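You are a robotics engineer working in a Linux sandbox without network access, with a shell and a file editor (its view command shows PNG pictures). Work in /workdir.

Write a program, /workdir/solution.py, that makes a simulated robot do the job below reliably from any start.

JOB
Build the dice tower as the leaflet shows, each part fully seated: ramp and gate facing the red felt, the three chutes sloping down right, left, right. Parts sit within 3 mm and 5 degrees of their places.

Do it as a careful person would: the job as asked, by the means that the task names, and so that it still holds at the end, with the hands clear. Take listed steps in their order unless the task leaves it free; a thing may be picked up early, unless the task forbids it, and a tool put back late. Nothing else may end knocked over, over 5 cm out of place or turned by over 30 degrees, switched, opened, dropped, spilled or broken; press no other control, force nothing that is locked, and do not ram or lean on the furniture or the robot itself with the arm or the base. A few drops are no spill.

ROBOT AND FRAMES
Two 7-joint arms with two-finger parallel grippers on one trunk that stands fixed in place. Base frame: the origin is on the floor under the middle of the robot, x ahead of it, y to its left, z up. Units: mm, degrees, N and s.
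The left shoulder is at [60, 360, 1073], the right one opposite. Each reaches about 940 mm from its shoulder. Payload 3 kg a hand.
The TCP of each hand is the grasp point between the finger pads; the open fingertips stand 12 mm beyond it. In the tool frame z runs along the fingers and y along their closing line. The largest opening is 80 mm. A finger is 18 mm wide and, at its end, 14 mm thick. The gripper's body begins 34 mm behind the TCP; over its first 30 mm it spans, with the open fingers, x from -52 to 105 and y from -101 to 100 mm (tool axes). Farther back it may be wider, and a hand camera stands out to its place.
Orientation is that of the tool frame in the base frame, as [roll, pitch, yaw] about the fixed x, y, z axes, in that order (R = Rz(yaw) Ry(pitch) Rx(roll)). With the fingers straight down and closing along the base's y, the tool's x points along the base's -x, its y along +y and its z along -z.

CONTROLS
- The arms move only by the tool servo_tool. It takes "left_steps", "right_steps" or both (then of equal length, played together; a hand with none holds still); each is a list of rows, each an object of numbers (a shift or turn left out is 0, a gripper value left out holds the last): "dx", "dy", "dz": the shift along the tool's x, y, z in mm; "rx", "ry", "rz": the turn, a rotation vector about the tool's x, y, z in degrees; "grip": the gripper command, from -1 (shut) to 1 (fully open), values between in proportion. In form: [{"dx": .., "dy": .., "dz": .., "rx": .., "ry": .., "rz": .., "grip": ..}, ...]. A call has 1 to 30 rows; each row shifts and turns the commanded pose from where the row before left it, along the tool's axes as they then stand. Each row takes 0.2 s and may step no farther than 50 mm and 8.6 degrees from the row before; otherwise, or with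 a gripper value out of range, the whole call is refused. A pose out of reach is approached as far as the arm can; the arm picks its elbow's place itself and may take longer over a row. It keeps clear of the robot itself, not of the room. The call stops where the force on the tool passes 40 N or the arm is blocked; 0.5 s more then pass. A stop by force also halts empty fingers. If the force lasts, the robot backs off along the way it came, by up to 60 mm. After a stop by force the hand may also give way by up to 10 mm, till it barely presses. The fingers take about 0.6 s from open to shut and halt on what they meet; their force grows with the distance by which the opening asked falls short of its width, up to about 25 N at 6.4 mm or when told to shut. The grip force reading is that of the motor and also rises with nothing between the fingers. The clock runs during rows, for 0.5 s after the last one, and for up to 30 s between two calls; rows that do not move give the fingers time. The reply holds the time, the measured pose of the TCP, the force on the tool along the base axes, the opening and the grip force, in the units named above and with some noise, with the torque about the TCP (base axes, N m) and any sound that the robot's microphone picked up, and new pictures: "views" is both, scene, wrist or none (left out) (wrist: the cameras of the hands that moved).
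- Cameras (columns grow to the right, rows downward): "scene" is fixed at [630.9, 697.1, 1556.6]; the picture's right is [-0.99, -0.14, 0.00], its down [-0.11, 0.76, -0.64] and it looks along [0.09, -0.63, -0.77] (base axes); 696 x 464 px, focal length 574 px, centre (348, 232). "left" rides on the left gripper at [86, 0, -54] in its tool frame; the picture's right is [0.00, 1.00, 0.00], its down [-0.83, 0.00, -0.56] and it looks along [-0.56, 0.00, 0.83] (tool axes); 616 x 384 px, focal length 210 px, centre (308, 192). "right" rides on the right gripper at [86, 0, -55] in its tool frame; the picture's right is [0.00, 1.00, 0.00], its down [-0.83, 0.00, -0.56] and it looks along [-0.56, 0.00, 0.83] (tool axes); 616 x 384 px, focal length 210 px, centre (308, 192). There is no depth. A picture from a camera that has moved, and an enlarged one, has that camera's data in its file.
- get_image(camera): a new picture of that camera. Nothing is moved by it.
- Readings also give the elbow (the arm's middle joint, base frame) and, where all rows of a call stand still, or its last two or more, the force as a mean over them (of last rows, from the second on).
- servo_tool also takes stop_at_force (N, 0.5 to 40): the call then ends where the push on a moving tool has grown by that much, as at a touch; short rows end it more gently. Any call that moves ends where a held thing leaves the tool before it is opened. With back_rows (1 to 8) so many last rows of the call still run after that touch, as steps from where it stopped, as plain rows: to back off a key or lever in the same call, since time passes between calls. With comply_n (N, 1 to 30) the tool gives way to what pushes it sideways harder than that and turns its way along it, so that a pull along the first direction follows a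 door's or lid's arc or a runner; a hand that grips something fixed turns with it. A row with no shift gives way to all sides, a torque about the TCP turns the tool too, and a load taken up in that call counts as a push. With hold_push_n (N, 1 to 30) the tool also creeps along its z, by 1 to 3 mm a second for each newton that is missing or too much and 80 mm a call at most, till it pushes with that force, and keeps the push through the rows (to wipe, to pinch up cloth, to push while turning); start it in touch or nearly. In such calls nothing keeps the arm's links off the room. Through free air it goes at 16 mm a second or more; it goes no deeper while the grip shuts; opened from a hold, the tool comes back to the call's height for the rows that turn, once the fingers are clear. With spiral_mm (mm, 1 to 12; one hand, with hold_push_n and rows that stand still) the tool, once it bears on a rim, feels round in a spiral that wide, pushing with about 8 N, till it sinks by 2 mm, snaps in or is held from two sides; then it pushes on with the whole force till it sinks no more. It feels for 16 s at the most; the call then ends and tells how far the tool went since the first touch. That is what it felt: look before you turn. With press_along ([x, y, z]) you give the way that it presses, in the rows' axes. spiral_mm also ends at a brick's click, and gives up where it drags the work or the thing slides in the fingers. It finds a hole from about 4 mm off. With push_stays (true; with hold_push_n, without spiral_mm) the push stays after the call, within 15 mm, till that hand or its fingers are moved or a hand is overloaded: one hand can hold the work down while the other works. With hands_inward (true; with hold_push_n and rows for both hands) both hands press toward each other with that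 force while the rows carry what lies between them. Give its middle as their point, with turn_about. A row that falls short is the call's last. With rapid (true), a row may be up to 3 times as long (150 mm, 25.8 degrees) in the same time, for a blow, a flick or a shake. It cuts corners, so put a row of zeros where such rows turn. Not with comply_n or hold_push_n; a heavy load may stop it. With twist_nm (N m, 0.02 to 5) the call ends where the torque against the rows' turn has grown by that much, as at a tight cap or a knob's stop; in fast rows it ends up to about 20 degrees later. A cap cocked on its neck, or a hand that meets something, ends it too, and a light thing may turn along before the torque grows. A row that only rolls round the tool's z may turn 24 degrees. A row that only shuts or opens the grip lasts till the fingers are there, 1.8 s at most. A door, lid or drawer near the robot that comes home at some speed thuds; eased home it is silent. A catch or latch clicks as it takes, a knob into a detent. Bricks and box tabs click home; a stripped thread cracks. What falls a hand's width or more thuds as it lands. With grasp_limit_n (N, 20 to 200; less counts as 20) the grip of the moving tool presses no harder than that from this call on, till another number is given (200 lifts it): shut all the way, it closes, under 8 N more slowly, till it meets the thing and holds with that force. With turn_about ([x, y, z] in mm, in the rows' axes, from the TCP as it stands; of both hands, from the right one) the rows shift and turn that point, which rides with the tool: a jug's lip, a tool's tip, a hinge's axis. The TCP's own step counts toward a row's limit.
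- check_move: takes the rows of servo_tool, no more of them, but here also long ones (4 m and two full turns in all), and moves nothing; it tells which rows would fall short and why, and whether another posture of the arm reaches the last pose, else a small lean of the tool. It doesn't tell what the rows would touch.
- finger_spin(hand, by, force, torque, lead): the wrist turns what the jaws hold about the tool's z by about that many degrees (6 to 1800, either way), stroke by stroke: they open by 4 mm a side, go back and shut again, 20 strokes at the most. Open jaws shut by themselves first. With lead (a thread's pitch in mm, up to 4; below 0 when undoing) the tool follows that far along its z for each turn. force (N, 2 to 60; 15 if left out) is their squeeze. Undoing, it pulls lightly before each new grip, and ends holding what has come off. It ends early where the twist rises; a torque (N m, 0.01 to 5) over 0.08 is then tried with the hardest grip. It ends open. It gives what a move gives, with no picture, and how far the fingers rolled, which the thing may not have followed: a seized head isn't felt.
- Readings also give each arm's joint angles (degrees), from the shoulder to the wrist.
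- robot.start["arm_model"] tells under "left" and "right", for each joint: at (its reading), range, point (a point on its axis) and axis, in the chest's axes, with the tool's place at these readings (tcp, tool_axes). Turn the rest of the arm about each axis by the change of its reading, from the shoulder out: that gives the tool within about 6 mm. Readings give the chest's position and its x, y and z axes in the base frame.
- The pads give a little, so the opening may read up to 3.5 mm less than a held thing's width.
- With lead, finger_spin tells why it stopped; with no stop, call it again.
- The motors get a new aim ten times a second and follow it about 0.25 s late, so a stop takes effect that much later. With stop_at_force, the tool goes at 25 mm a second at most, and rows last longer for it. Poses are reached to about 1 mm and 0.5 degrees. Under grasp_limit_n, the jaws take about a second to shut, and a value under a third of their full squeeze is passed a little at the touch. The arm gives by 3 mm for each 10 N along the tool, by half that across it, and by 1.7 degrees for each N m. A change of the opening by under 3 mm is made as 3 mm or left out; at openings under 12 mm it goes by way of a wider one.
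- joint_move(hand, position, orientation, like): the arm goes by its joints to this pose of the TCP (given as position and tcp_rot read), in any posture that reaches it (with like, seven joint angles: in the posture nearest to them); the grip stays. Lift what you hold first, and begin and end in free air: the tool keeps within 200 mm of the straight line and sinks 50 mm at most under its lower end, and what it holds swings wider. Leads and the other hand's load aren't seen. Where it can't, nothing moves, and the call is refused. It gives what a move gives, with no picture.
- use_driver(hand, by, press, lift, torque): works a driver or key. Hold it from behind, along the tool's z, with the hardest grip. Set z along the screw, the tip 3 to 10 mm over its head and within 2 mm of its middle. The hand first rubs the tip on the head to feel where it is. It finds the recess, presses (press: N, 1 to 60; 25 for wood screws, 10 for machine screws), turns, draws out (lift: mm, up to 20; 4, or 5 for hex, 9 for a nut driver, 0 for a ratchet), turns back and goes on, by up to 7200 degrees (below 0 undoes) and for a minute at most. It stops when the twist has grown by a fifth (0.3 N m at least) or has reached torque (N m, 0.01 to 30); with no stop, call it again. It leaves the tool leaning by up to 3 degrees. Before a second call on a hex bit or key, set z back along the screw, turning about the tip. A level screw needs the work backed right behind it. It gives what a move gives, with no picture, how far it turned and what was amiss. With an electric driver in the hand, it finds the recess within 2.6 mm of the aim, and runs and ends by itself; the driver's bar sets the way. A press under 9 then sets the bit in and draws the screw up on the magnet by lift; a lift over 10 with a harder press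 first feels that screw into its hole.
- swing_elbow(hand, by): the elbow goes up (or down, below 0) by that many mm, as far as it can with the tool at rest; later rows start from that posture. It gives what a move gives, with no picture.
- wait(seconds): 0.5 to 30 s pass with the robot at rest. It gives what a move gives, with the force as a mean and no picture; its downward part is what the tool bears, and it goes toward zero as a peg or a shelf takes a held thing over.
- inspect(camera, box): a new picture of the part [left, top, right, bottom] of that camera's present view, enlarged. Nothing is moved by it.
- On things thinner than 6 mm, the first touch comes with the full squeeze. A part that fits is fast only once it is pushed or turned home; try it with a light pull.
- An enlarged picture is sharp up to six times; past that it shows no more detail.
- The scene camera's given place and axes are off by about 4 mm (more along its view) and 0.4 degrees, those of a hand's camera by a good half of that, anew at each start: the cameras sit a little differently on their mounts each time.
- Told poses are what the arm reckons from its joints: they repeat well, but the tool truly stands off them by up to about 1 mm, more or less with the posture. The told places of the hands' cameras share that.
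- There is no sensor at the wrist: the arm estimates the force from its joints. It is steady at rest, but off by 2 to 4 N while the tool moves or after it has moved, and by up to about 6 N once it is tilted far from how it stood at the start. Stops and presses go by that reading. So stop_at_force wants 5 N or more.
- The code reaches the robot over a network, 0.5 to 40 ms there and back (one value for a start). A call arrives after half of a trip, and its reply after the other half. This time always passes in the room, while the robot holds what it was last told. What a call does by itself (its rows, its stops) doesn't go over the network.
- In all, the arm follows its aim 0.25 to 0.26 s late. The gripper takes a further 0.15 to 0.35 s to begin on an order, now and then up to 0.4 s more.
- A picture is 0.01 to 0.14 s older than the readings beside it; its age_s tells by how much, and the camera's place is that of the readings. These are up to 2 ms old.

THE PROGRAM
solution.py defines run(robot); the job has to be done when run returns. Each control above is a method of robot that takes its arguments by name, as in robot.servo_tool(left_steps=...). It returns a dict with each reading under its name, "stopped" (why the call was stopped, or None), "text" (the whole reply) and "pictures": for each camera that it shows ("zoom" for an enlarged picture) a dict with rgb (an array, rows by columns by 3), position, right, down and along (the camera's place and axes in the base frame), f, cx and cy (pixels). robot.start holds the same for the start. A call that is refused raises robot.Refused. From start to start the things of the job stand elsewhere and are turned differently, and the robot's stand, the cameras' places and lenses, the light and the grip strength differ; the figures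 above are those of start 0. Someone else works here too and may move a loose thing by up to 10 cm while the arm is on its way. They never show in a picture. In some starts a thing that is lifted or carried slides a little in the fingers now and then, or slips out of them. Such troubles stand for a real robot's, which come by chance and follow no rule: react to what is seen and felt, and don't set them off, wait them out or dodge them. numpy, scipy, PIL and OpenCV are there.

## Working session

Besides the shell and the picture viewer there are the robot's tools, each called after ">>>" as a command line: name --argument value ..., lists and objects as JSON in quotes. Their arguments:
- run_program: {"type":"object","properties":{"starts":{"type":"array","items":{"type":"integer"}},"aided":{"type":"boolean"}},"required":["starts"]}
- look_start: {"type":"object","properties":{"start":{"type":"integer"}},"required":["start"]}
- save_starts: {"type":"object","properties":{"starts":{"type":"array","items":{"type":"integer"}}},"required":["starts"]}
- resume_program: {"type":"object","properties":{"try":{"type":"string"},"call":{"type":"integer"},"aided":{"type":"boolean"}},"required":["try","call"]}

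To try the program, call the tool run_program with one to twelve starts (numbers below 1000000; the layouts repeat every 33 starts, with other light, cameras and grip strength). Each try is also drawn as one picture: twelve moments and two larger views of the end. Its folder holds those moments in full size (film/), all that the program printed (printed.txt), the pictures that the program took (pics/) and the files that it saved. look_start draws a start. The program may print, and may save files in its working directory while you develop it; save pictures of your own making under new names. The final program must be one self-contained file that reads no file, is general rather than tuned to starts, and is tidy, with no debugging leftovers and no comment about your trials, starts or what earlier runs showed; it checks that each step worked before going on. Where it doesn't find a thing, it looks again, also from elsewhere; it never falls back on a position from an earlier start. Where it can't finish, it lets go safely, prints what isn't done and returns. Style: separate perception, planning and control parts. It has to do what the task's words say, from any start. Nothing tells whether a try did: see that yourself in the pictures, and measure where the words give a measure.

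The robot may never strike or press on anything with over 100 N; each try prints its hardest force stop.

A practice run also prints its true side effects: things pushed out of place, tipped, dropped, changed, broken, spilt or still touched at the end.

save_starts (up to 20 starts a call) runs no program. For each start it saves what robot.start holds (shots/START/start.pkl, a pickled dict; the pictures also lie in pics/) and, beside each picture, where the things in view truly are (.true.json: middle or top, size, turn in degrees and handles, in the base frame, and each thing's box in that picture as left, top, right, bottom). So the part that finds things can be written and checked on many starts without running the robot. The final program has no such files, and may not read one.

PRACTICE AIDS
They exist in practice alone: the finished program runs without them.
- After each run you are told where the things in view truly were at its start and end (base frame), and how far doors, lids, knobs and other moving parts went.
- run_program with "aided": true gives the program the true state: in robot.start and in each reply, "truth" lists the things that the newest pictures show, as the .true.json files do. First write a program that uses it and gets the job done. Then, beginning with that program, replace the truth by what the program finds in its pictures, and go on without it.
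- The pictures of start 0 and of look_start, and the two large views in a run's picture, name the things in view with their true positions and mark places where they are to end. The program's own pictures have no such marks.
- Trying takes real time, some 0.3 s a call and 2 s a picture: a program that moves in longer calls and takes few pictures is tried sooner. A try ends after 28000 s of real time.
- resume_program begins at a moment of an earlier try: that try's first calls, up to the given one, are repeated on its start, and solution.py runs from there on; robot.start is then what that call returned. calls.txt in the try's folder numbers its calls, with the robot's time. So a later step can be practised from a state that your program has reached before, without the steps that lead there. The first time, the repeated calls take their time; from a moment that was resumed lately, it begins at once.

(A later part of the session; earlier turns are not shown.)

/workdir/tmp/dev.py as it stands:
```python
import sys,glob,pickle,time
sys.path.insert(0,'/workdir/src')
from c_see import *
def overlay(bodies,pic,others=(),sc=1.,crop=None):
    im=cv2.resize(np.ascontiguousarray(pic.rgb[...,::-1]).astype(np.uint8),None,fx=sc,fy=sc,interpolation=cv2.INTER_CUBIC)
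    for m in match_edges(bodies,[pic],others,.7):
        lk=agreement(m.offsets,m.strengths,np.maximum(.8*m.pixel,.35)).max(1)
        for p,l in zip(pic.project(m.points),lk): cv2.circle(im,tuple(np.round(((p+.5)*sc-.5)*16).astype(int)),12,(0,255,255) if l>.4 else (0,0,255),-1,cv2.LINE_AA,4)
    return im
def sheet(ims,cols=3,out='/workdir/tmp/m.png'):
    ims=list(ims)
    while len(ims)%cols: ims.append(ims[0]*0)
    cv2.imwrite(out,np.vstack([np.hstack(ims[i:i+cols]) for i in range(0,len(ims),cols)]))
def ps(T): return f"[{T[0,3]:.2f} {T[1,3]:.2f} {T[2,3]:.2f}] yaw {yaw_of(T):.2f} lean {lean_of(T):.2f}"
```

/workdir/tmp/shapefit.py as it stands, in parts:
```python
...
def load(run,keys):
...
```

>>> run_program --starts '[0,1,25]' --aided true

```text
start 0: the program ran to its end; ended at 35 s after 24 calls; force stops 0; side effects: none; picture: runs/009_start0/film.png
truly, at the start (base frame, mm): dice tower base middle [746.0, 129.0, 760.0], turned -91.0 degrees; dice ramp middle [678.0, 234.0, 765.0], turned -105.0 degrees; gatehouse middle [759.0, -72.0, 777.0], turned -2.0 degrees; dice chute middle [752.0, 239.0, 761.0], turned -96.0 degrees; tower storey middle [850.0, 236.0, 767.0], turned -84.0 degrees; dice chute middle [713.0, -173.0, 757.0], turned -11.0 degrees; tower storey middle [617.0, 143.0, 767.0], turned -83.0 degrees; dice chute middle [622.0, -63.0, 761.0], turned 48.0 degrees; tower crown middle [806.0, -155.0, 761.0], turned -113.0 degrees; dice fence middle [699.0, 385.0, 763.0], turned -11.0 degrees; dice tower work board middle [749.0, 129.0, 744.0], turned -91.0 degrees
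truly, at the end (base frame, mm): dice tower base middle [746.0, 129.0, 760.0], turned -91.0 degrees; dice ramp middle [678.0, 234.0, 765.0], turned -105.0 degrees; gatehouse middle [759.0, -72.0, 777.0], turned -2.0 degrees; dice chute middle [752.0, 239.0, 761.0], turned -96.0 degrees; tower storey middle [850.0, 236.0, 767.0], turned -84.0 degrees; dice chute middle [713.0, -173.0, 757.0], turned -11.0 degrees; tower storey middle [617.0, 143.0, 767.0], turned -83.0 degrees; dice chute middle [622.0, -63.0, 761.0], turned 48.0 degrees; tower crown middle [806.0, -155.0, 761.0], turned -113.0 degrees; dice fence middle [699.0, 385.0, 763.0], turned -11.0 degrees
right [ 430. -420. 1080.] [0.45 0.2 ] None [1.1, -31.7, -9.5, 147.9, -5.4, 63.5, -4.6] model 358 63 -9 [ -32. -345. 1386.] [-36.9, -374.9, 1385.0]
left [657. 319. 963.] [0.88 0.22] None [1.0, 19.2, 2.9, 107.7, -0.3, 61.0, 4.0] model 550 61 3 [ 242.  348. 1344.] [242.0, 353.1, 1344.0]
left [739. 360. 944.] [0.73 0.26] None [-4.5, 31.1, 9.2, 94.0, -23.3, 58.2, -73.5] model 599 57 -77 [ 292.  347. 1302.] [293.0, 365.0, 1301.1]
left [805. 249. 953.] [0.7  0.14] None [-10.1, 35.9, 22.1, 94.5, -37.8, 32.4, -135.6] model 592 28 -147 [ 300.  323. 1291.] [309.1, 373.1, 1284.2]
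left [676. 129. 929.] [0.75 0.2 ] None [23.2, 23.1, -2.3, 113.6, -8.9, 29.6, 28.5] model 525 30 30 [ 247.  289. 1331.] [244.9, 283.9, 1330.9]
left [ 430.  420. 1080.] [0.99 0.42] None [5.3, -32.4, -13.3, 148.2, -7.9, 63.4, -2.1] model 358 63 -9 [ -32.  345. 1386.] [-40.1, 387.8, 1382.9]
right [657. -41. 963.] [0.87 0.23] None [20.4, 32.8, 8.6, 86.9, -1.2, 67.7, 28.6] model 624 68 25 [ 273. -250. 1295.] [279.9, -264.9, 1295.0]
right [709. -92. 944.] [0.92 0.1 ] None [14.4, 39.5, 15.3, 79.9, -24.5, 70.5, -53.0] model 643 69 -58 [ 295. -247. 1269.] [309.3, -272.9, 1266.0]
right [754. -16. 953.] [0.65 0.32] None [8.5, 41.2, 25.0, 85.3, -44.5, 42.0, -120.2] model 623 36 -131 [ 290. -239. 1271.] [315.9, -286.9, 1262.1]
right [ 430. -420. 1080.] [0.84 0.1 ] None [-24.0, -32.2, 13.5, 147.9, 8.1, 63.9, -16.1] model 358 63 -9 [ -32. -345. 1386.] [-24.0, -300.8, 1383.1]

start 1: the program ran to its end; ended at 37 s after 24 calls; force stops 0; side effects: none; picture: runs/009_start1/film.png
truly, at the start (base frame, mm): dice tower base middle [829.0, 159.0, 760.0], turned -92.0 degrees; dice ramp middle [711.0, 367.0, 765.0], turned 159.0 degrees; gatehouse middle [767.0, -45.0, 777.0], turned 106.0 degrees; dice chute middle [812.0, 265.0, 761.0], turned 94.0 degrees; tower storey middle [693.0, 153.0, 767.0], turned -43.0 degrees; dice chute middle [869.0, -58.0, 761.0], turned 121.0 degrees; tower storey middle [797.0, 452.0, 764.0], turned -21.0 degrees; dice chute middle [681.0, 46.0, 761.0], turned -55.0 degrees; tower crown middle [777.0, 63.0, 762.0], turned -9.0 degrees; dice fence middle [670.0, 245.0, 763.0], turned -176.0 degrees; dice tower work board middle [832.0, 159.0, 744.0], turned -92.0 degrees
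truly, at the end (base frame, mm): dice tower base middle [829.0, 159.0, 760.0], turned -92.0 degrees; dice ramp middle [711.0, 367.0, 765.0], turned 159.0 degrees; gatehouse middle [767.0, -45.0, 777.0], turned 106.0 degrees; dice chute middle [812.0, 265.0, 761.0], turned 94.0 degrees; tower storey middle [693.0, 153.0, 767.0], turned -43.0 degrees; dice chute middle [869.0, -58.0, 761.0], turned 121.0 degrees; tower storey middle [797.0, 452.0, 764.0], turned -21.0 degrees; dice chute middle [681.0, 46.0, 761.0], turned -55.0 degrees; tower crown middle [777.0, 63.0, 762.0], turned -9.0 degrees; dice fence middle [670.0, 245.0, 763.0], turned -176.0 degrees
right [ 430. -420. 1080.] [0.67 0.  ] None [5.9, -32.2, -13.8, 147.9, -8.2, 63.8, -2.2] model 358 63 -9 [ -32. -345. 1386.] [-37.9, -390.1, 1383.1]
left [740. 349. 963.] [0.71 0.23] None [1.3, 33.6, -0.6, 84.9, 0.6, 69.4, 0.4] model 631 70 1 [ 304.  356. 1290.] [302.9, 355.1, 1290.9]
left [822. 390. 944.] [0.34 0.33] None [-3.3, 48.3, 7.0, 65.0, -21.7, 69.0, -80.2] model 679 68 -83 [ 350.  355. 1224.] [349.9, 367.2, 1222.1]
left [888. 279. 953.] [0.14 0.23] None [-7.9, 50.9, 21.4, 69.1, -34.1, 41.1, -145.8] model 669 38 -156 [ 350.  328. 1220.] [355.0, 371.1, 1213.1]
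left [759. 159. 929.] [0.52 0.22] None [20.8, 33.7, -4.8, 96.4, -3.2, 35.6, 19.5] model 592 36 22 [ 294.  291. 1291.] [290.1, 280.2, 1289.9]
left [ 430.  420. 1080.] [0.28 0.14] None [5.1, -32.1, -13.1, 147.9, -7.8, 63.7, -2.6] model 358 63 -9 [ -32.  345. 1386.] [-38.0, 387.0, 1383.0]
right [714. -26. 963.] [1.02 0.15] None [24.4, 45.7, 2.9, 64.8, 1.4, 76.8, 26.1] model 681 77 25 [ 315. -235. 1235.] [316.8, -239.0, 1235.1]
right [744. -77. 944.] [0.83 0.28] None [19.8, 48.2, 9.7, 64.2, -21.3, 76.2, -56.7] model 681 75 -60 [ 320. -234. 1225.] [328.1, -249.2, 1222.9]
right [814.   4. 953.] [0.94 0.1 ] None [15.7, 53.7, 19.9, 62.4, -38.3, 48.8, -128.8] model 683 45 -136 [ 325. -221. 1203.] [342.0, -252.2, 1198.0]
right [ 430. -420. 1080.] [0.95 0.1 ] None [-16.2, -31.6, 6.5, 148.0, 3.8, 63.5, -12.3] model 358 63 -9 [ -32. -345. 1386.] [-29.0, -323.9, 1385.0]

start 25: the program ran to its end; ended at 37 s after 24 calls; force stops 0; side effects: none; picture: runs/009_start25/film.png
truly, at the start (base frame, mm): dice tower base middle [762.0, 80.0, 760.0], turned -90.0 degrees; dice ramp middle [594.0, 262.0, 763.0], turned 75.0 degrees; gatehouse middle [835.0, -182.0, 777.0], turned 70.0 degrees; dice chute middle [752.0, 201.0, 761.0], turned 80.0 degrees; tower storey middle [772.0, 290.0, 767.0], turned 6.0 degrees; dice chute middle [733.0, -120.0, 761.0], turned -177.0 degrees; tower storey middle [887.0, 318.0, 767.0], turned -36.0 degrees; dice chute middle [607.0, -56.0, 761.0], turned -24.0 degrees; tower crown middle [765.0, -35.0, 762.0], turned -85.0 degrees; dice fence middle [577.0, 66.0, 748.0], turned -126.0 degrees; dice tower work board middle [765.0, 80.0, 744.0], turned -90.0 degrees
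truly, at the end (base frame, mm): dice tower base middle [762.0, 80.0, 760.0], turned -90.0 degrees; dice ramp middle [594.0, 262.0, 763.0], turned 75.0 degrees; gatehouse middle [835.0, -182.0, 777.0], turned 70.0 degrees; dice chute middle [752.0, 201.0, 761.0], turned 80.0 degrees; tower storey middle [772.0, 290.0, 767.0], turned 6.0 degrees; dice chute middle [733.0, -120.0, 761.0], turned -177.0 degrees; tower storey middle [887.0, 318.0, 767.0], turned -36.0 degrees; dice chute middle [607.0, -56.0, 761.0], turned -24.0 degrees; tower crown middle [765.0, -35.0, 762.0], turned -85.0 degrees; dice fence middle [577.0, 66.0, 748.0], turned -126.0 degrees
right [ 430. -420. 1080.] [0.83 0.  ] None [1.1, -31.5, -9.5, 147.8, -5.5, 63.5, -4.6] model 358 63 -9 [ -32. -345. 1386.] [-35.0, -374.9, 1385.2]
left [673. 270. 963.] [0.53 0.22] None [4.4, 22.8, 4.2, 102.3, -0.6, 62.7, 8.7] model 571 63 7 [ 256.  332. 1332.] [257.0, 339.0, 1331.8]
left [755. 311. 944.] [0.42 0.32] None [-1.0, 35.3, 10.6, 87.0, -23.8, 62.7, -70.2] model 620 61 -74 [ 305.  328. 1287.] [308.8, 349.0, 1284.1]
left [821. 200. 953.] [0.47 0.1 ] None [-5.4, 40.5, 22.6, 86.7, -39.6, 36.8, -132.3] model 618 32 -144 [ 313.  304. 1272.] [325.1, 353.1, 1263.9]
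left [692.  80. 929.] [0.74 0.2 ] None [26.2, 28.3, -1.7, 105.0, -10.0, 33.5, 32.7] model 559 34 33 [ 262.  268. 1313.] [261.0, 263.9, 1312.0]
left [ 430.  420. 1080.] [1.5 0.2] None [5.9, -32.1, -13.6, 147.8, -8.0, 64.0, -2.1] model 358 63 -9 [ -32.  345. 1386.] [-38.0, 389.0, 1383.0]
right [673. -90. 963.] [0.62 0.32] None [17.8, 31.3, 6.4, 89.1, -0.2, 66.9, 23.5] model 618 67 21 [ 276. -268. 1300.] [279.9, -280.1, 1301.0]
right [ 725. -141.  944.] [0.89 0.22] None [11.5, 38.2, 13.2, 82.0, -23.6, 68.2, -57.4] model 637 67 -62 [ 299. -265. 1274.] [310.0, -289.9, 1271.8]
right [770. -65. 953.] [0.71 0.1 ] None [4.5, 39.5, 23.8, 88.2, -42.8, 38.6, -124.3] model 614 33 -135 [ 294. -258. 1277.] [315.9, -306.1, 1269.0]
right [ 430. -420. 1080.] [0.54 0.24] None [-23.1, -32.1, 12.8, 148.0, 7.6, 63.6, -15.5] model 358 63 -9 [ -32. -345. 1386.] [-23.9, -303.9, 1384.1]
```

```bash
cd /workdir; ls runs; cat runs/010*/printed.txt; cd tmp; python3 -c "
from dev import *
D=pickle.load(open(glob.glob('../runs/011*/survey.pkl')[0],'rb'))
sheet([np.ascontiguousarray(p['rgb'][...,::-1]) for p in D['pics'] if p['tag']=='wide']+[np.ascontiguousarray(p['rgb'][...,::-1]) for p in D['pics'] if p['tag']=='base'][3::3])"
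```

```text
002_start1
004_start3
005_start3
006_start3
007_start3
008_start3
009_start0
009_start1
009_start25cat: 'runs/010*/printed.txt': No such file or directory
Traceback (most recent call last):
  File "<string>", line 3, in <module>
    D=pickle.load(open(glob.glob('../runs/011*/survey.pkl')[0],'rb'))
                       ~~~~~~~~~~~~~~~~~~~~~~~~~~~~~~~~~~~~^^^
IndexError: list index out of range
```

View /workdir/tmp/m.png

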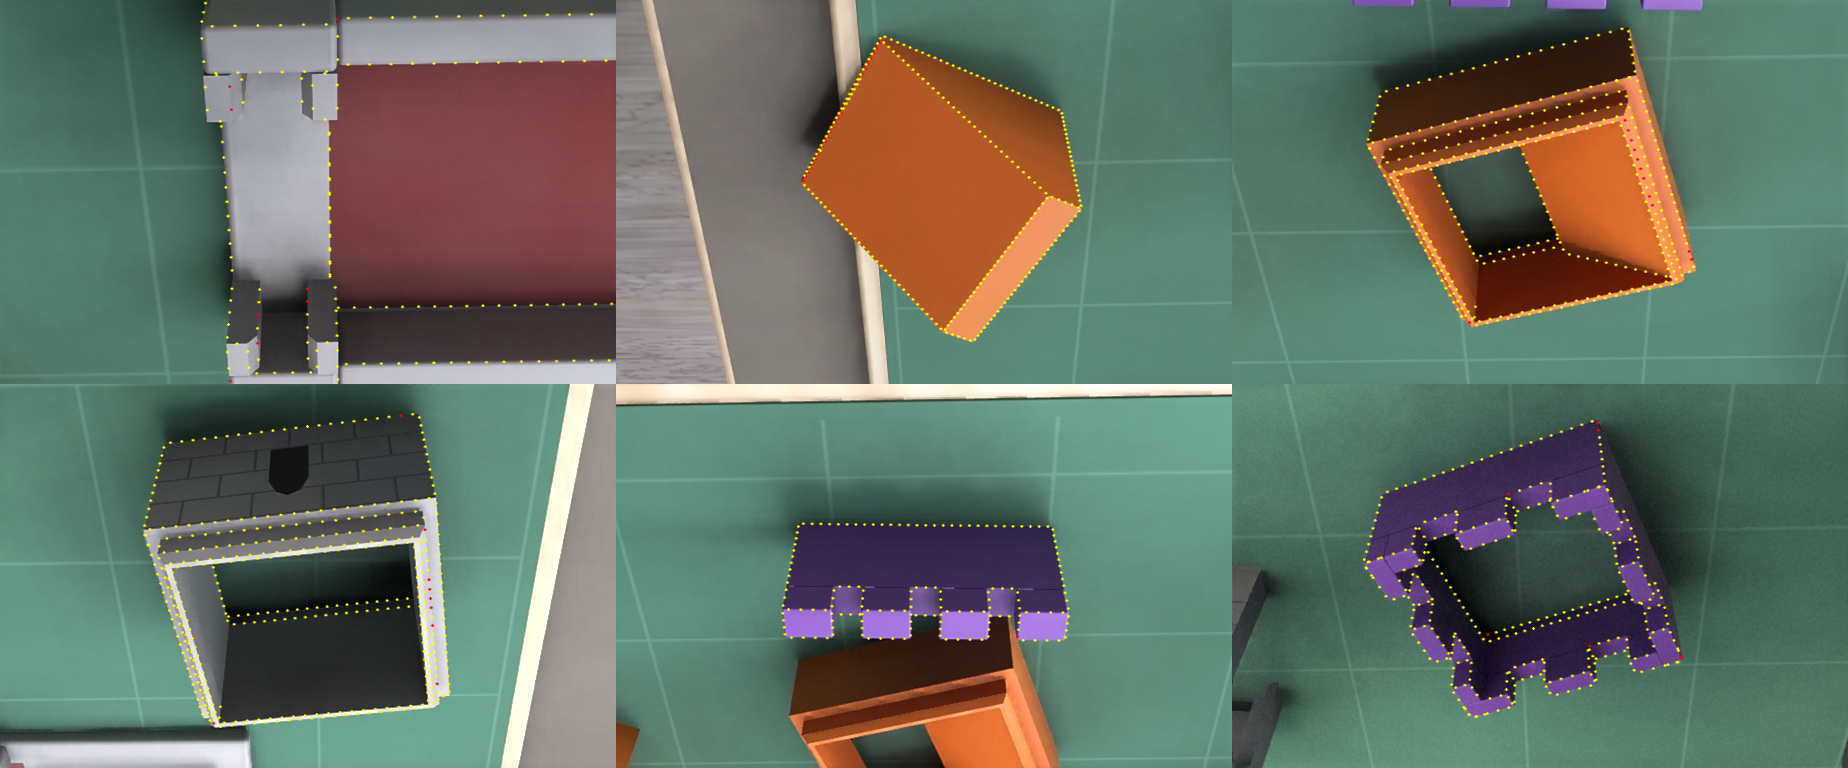

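```bash
cd /workdir; ls; ls src tmp runs; cat src/a_geom.py src/b_kit.py
```

```text
pics
runs
shots
solution.py
src
start0
tmp
runs:
002_start1
004_start3
005_start3
006_start3
007_start3
008_start3
009_start0
009_start1
009_start25

src:
a_geom.py
b_kit.py
c_see.py
e_arm.py

tmp:
E.pkl
R.pkl
build.py
col.pkl
col.py
dev.py
f1.py
f2.py
f3.py
g.py
lib0.py
m.png
m0.png
m1.png
m2.png
mont.py
shapefit.py
sheet.py
survey.py
t1.py
truth.py
vs.py
import itertools

import cv2
import numpy as np
from scipy import ndimage
from scipy.linalg import block_diag
from scipy.spatial import ConvexHull
from scipy.spatial.transform import Rotation

# ======================================================================================
# Geometry: poses are 4 x 4 matrices in mm, angles are in degrees
# ======================================================================================

UP = np.array([0.0, 0.0, 1.0])


def turn(axis, degrees):
    """Pose that turns about the x, y or z axis."""
    return pose(Rotation.from_euler(axis, degrees, degrees=True).as_matrix())


def shift(x=0.0, y=0.0, z=0.0):
    return pose(position=(x, y, z))


def pose(rotation=np.eye(3), position=(0, 0, 0)):
    result = np.eye(4)
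    result[:3, :3], result[:3, 3] = rotation, position
    return result


def inverse(T):
    return pose(T[:3, :3].T, -T[:3, :3].T @ T[:3, 3])


def apply(T, points):
    return np.asarray(points, float) @ T[:3, :3].T + T[:3, 3]


def nudged(T, twist):
    """T shifted by twist[:3] and turned about its own origin by twist[3:] (radians)."""
    return pose(Rotation.from_rotvec(twist[3:]).as_matrix() @ T[:3, :3], T[:3, 3] + twist[:3])


def twist_between(A, B):
    """The twist for which nudged(A, twist) is B."""
    return np.r_[B[:3, 3] - A[:3, 3], Rotation.from_matrix(B[:3, :3] @ A[:3, :3].T).as_rotvec()]


def gap(A, B):
    """Distance and angle between two poses."""
    twist = twist_between(A, B)
    return np.linalg.norm(twist[:3]), np.degrees(np.linalg.norm(twist[3:]))


def yaw_of(T):
    return np.degrees(np.arctan2(T[1, 0] - T[0, 1], T[0, 0] + T[1, 1]))


def lean_of(T):
    return np.degrees(np.arccos(np.clip(T[2, 2], -1, 1)))


def unit(vectors):
    return vectors / np.maximum(np.linalg.norm(vectors, axis=-1, keepdims=True), 1e-9)


def wrap(degrees):
    return (degrees + 180) % 360 - 180
from a_geom import *
#--


# ======================================================================================
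# The kit: every thing is a union of convex blocks. Its origin is the middle of its
# underside; seen from the felt, x points right and y away.
# ======================================================================================

def box(x, y, z):
    return np.array(list(itertools.product(x, y, z)), float)


def bar(section, x):
    """A (y, z) section drawn out along x."""
    return np.array([(end, y, z) for end in x for y, z in section], float)


def mirrored(block):
    return [block, block * [-1, 1, 1]]


def around(block, quarters=range(4)):
    return [apply(turn("z", 90 * quarter), block) for quarter in quarters]


class Blocks:
    """Convex blocks that points and rays can be tested against."""

    def __init__(self, blocks):
        self.blocks = blocks
        self.faces = [np.unique(ConvexHull(block).equations.round(5) + 0.0, axis=0) for block in blocks]
        most = max(len(faces) for faces in self.faces)
        self.planes = np.array([np.resize(faces, (most, 4)) for faces in self.faces], np.float32)
        corners = np.vstack(blocks)
        self.corners = corners[ConvexHull(corners).vertices]
        self.middle = (corners.min(0) + corners.max(0)) / 2
        self.size = np.ptp(corners, axis=0)
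        self.radius = np.linalg.norm(corners - self.middle, axis=1).max()

    def outside(self, points):
        """Roughly how far points lie outside; below zero inside."""
        return (np.tensordot(points, self.planes[..., :3], (-1, -1)) + self.planes[..., 3]).max(-1).min(-1)

    def cast(self, origin, rays):
        """Distance, surface normal and block number where each ray first hits."""
        slope = np.tensordot(self.planes[..., :3], rays.astype(np.float32), (-1, -1))
        slope[np.abs(slope) < 1e-7] = 1e-7
        reach = -(self.planes[..., :3] @ origin + self.planes[..., 3]).astype(np.float32)[..., None] / slope
        entries = np.where(slope < 0, reach, -np.inf)
        entry = entries.max(1)
        entry[(entry >= np.where(slope > 0, reach, np.inf).min(1)) | (entry <= 0)] = np.inf
        block, ray = entry.argmin(0), np.arange(len(rays))
        return entry[block, ray], self.planes[block, entries[block, :, ray].argmax(1), :3], block


class Shape(Blocks):
    """A thing's blocks, with points along its edges and over its skin.

    colour: one name, or one for each block. folds: how many turns about z leave it the same.
    pinches: (closing axis, middle of the pads, width) of the ways in which it may be held.
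    """

    def __init__(self, name, colour, blocks, folds=1, pinches=(), spacing=2.5):
        super().__init__(blocks)
        self.name, self.folds, self.pinches = name, folds, pinches
        self.paint = [colour] * len(blocks) if isinstance(colour, str) else colour
        self.colour = self.paint[0]
        self.edges, self.tangents = self._edge_points(spacing)
        self.skin = self._skin_points(1.6 * spacing)
        self.twins = [turn("z", 360 / folds * k) for k in range(folds)]

    def _edge_points(self, spacing):
        points, tangents = [], []
        for block, faces in zip(self.blocks, self.faces):
            on_face = np.abs(block @ faces[:, :3].T + faces[:, 3]) < 0.01
            for i, j in itertools.combinations(range(len(block)), 2):
                length = np.linalg.norm(block[j] - block[i])
                if (on_face[i] & on_face[j]).sum() >= 2 and length > 3:
                    count = max(int(length / spacing), 1)
                    points += [block[i] + (block[j] - block[i]) * (k + 0.5) / count for k in range(count)]
                    tangents += [(block[j] - block[i]) / length] * count
        points, tangents = np.array(points), np.array(tangents)
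        across = unit(np.cross(tangents, [0.31, 0.57, 0.76]))
        angles = np.linspace(0, 2 * np.pi, 48, endpoint=False)
        filled = np.mean([self.outside(points + 0.1 * (np.cos(a) * across + np.sin(a) * np.cross(tangents, across)))
                          < 1e-3 for a in angles], axis=0)
        crease = np.flatnonzero((np.abs(filled - 0.5) > 0.05) & (filled < 0.95))
        crease = crease[np.unique(points[crease].round(1), axis=0, return_index=True)[1]]
        return points[crease], tangents[crease]

    def _skin_points(self, spacing):
        axes = [np.linspace(m - s / 2 + 0.2, m + s / 2 - 0.2, int(s / spacing) + 2)
                for m, s in zip(self.middle, self.size)]
        grid = box(*axes)
        depth = self.outside(grid)
        points = np.vstack([self.edges, grid[(depth < 0) & (depth > -spacing)]])
        return points[np.unique(np.floor(points / (0.7 * spacing)), axis=0, return_index=True)[1]]


OUTER, BORE, SOCKET, SOCKET_DEPTH, LIP_HEIGHT = 28.0, 23.0, 26.4, 6.3, 6.0
FLOOR, TOWER_Y, SLOT_Y, SLOT_TOP = 4.2, 47.4, -72.95, 21.5
BOARD_SIZE = (550.0, 320.0, 9.0)


def lip(z):
    """One side of the chamfered lip that the next ring slips over."""
    section = [(BORE, 0), (25.3, 0), (25.3, LIP_HEIGHT - 1.9), (24.05, LIP_HEIGHT), (BORE, LIP_HEIGHT)]
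    return np.array([(side * y, y, z + rise) for side in (-1, 1) for y, rise in section])


def walls(height, quarters=range(4)):
    return (around(box((-OUTER, OUTER), (BORE, OUTER), (SOCKET_DEPTH, height)), quarters)
            + around(box((-OUTER, OUTER), (SOCKET, OUTER), (0, SOCKET_DEPTH)), quarters))


def ring_pinches(heights):
    return [(axis, np.r_[np.roll([0, aside], axis), z], 2 * OUTER)
            for axis in (0, 1) for z in heights for aside in (0, -12, 12)]


def make_base():
    blocks = [box((-36.9, 36.9), (-82.4, 82.4), (0.2, FLOOR - 0.2))]
    blocks += mirrored(box((29.6, 36.9), (-63.4, 14.05), (2, 18.95)))
    blocks += mirrored(box((29.6, 36.9), (-82.4, -63.4), (2, 20.9)))
    for side in (-1, 1):
        jamb = [(4.35, 2), (9.45, 2), (9.45, SLOT_TOP), (5.95, SLOT_TOP), (4.35, SLOT_TOP - 2.1)]
        blocks += mirrored(bar([(SLOT_Y + side * y, z) for y, z in jamb], (22, 29.6)))
    stub = lip(FLOOR) * [1, -1, 1]
    stub[:5, 0] = 16.9
    for block in around(lip(FLOOR), (0, 1, 3)) + mirrored(stub):
        block[block[:, 2] == FLOOR, 2] -= 0.2
        blocks.append(block + [0, TOWER_Y, 0])
    felt = box((-29, 29), (-64.4, 17.3), (FLOOR - 0.2, FLOOR + 0.3))
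    return Shape("base", ["grey"] * len(blocks) + ["red"], blocks + [felt], spacing=3)


def make_gatehouse():
    front = (-OUTER, -BORE)
    blocks = walls(51, (0, 1, 3)) + around(lip(51)) + [box((-17, 17), front, (35, 51))]
    blocks += mirrored(box((17, OUTER), front, (SOCKET_DEPTH, 51)))
    blocks += mirrored(box((17, OUTER), (-OUTER, -SOCKET), (0, SOCKET_DEPTH)))
    blocks += mirrored(np.array([(x, y, z) for y in front for x, z in ((17, 24.5), (17, 35), (7, 35))]))
    pinches = ring_pinches((43,)) + [pinch for pinch in ring_pinches((33,)) if pinch[0] == 0]
    return Shape("gatehouse", "grey", blocks, 1, pinches)


def make_chute():
    slope = bar([(BORE, 23.1), (-1.1, 8.9), (-1.1, 7.5), (BORE, 7.5)], (-BORE, BORE))
    return Shape("chute", "orange", walls(18) + around(lip(18)) + around(slope, [1]), 1, ring_pinches((12, 15)))


def make_crown():
    blocks = walls(18)
    for span in ((-OUTER, -16.1), (-5.9, 5.9), (16.1, OUTER)):
        blocks += around(box(span, (BORE, OUTER), (18, 26)))
    return Shape("crown", "purple", blocks, 4, ring_pinches((12, 15)))


def make_fence():
    blocks = [np.vstack([box((-29, 29), (-4, 4), (1.2, 21.9)), box((-27.8, 27.8), (-2.8, 2.8), [0])])]
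    for span in ((3.05, 13), (19.1, 29)):
        blocks += mirrored(box(span, (-4, 4), (21.9, 28.8)))
    pinches = [(0, (0, y, z), 58.0) for z in (27.5, 29.5, 31.5, 22) for y in (0, -4.5, 4.5)]
    return Shape("fence", "purple", blocks, 2, pinches + [(1, (x, 0, 16), 8.0) for x in (0, -15, 15)], spacing=2)


def make_ramp():
    wedge = bar([(-22.5, 0), (22.5, 0), (22.5, 32), (15, 32), (-22.5, 1.9)], (-22.5, 22.5))
    pinches = [(0, (0, y, z), 45.0) for y, z in ((9, 17), (11, 19.5), (13, 21), (4, 11), (-2, 8))]
    return Shape("ramp", "orange", [wedge], 1, pinches + [(2, (x, 16, 16), 32.0) for x in (-10, 10)], spacing=1.5)


def make_board():
    half_x, half_y, thickness = BOARD_SIZE[0] / 2, BOARD_SIZE[1] / 2, BOARD_SIZE[2]
    mat = box((5 - half_x, half_x - 5), (5 - half_y, half_y - 5), (-1, 0))
    return Shape("board", "green", [mat], 2, spacing=thickness)


BASE, BOARD, RAMP, GATEHOUSE = make_base(), make_board(), make_ramp(), make_gatehouse()
CHUTE, CROWN, FENCE = make_chute(), make_crown(), make_fence()
STOREY = Shape("storey", "grey", walls(30) + around(lip(30)), 4, ring_pinches((18,)))


class Step:
    """One step of the leaflet: a part, its place on the base and how deep it slides in."""

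    def __init__(self, label, shape, y, z, entry, yaw=0):
        self.label, self.shape, self.entry = label, shape, entry
        self.place = shift(0, y, FLOOR + z) @ turn("z", yaw)


LEAFLET_STEPS = [
    Step("ramp", RAMP, TOWER_Y, 0, LIP_HEIGHT),
    Step("gatehouse", GATEHOUSE, TOWER_Y, 0, 32),
    Step("first chute", CHUTE, TOWER_Y, 51, LIP_HEIGHT),
    Step("first storey", STOREY, TOWER_Y, 69, LIP_HEIGHT),
    Step("second chute", CHUTE, TOWER_Y, 99, LIP_HEIGHT, yaw=180),
    Step("second storey", STOREY, TOWER_Y, 117, LIP_HEIGHT),
    Step("third chute", CHUTE, TOWER_Y, 147, LIP_HEIGHT),
    Step("crown", CROWN, TOWER_Y, 165, LIP_HEIGHT),
    Step("fence", FENCE, SLOT_Y, 0, SLOT_TOP - FLOOR),
]


class Body:
    """A shape at a pose in the robot's base frame."""

    def __init__(self, shape, where):
        self.shape, self.pose = shape, where

    @property
    def middle(self):
        return apply(self.pose, self.shape.middle)

    @property
    def skin(self):
        return apply(self.pose, self.shape.skin)

    def cast(self, origin, rays):
        distance, normal, block = self.shape.cast(apply(inverse(self.pose), origin), rays @ self.pose[:3, :3])
        return distance, normal @ self.pose[:3, :3].T, block

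    def hides(self, origin, points):
        """Which points lie behind this body, seen from the origin."""
        rays = unit(points - origin)
        near = np.linalg.norm(np.cross(rays, self.middle - origin), axis=1) < self.shape.radius
        hidden = np.zeros(len(points), bool)
        if near.any():
            hidden[near] = self.cast(origin, rays[near])[0] < np.linalg.norm(points[near] - origin, axis=1) - 1
        return hidden


# The hand, in the tool frame, as boxes ((x), (y), (z)). A finger's y counts from its pad.
FINGER = [((-9, 9), (0, 15), (-5.5, 10.5)), ((-6, 6), (0, 15), (10.5, 12.5)),
          ((-10, 10), (8, 22), (-14, -5.5)), ((-10.5, 10.5), (11, 26.5), (-34, -14))]
PALM = [((-18, 18), (-103, 103), (-45, -34)), ((-24, 24), (-104, 104), (-70, -45)),
        ((-31, 31), (-104, 104), (-110, -70)), ((-52, -28), (-17, 17), (-81, -42)),
        ((74, 110), (-14, 14), (-82, -46)), ((28, 80), (-8, 8), (-98, -62)),
        ((-48, 48), (-100, 100), (-150, -110))]
PAD_MIDDLE = 3.5


def hand_boxes(opening):
    """The corners of the fingers' boxes, then of the palm's."""
    finger = [box(*spans) + [0, opening / 2, 0] for spans in FINGER]
    return finger + [block * [1, -1, 1] for block in finger] + [box(*spans) for spans in PALM]
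```

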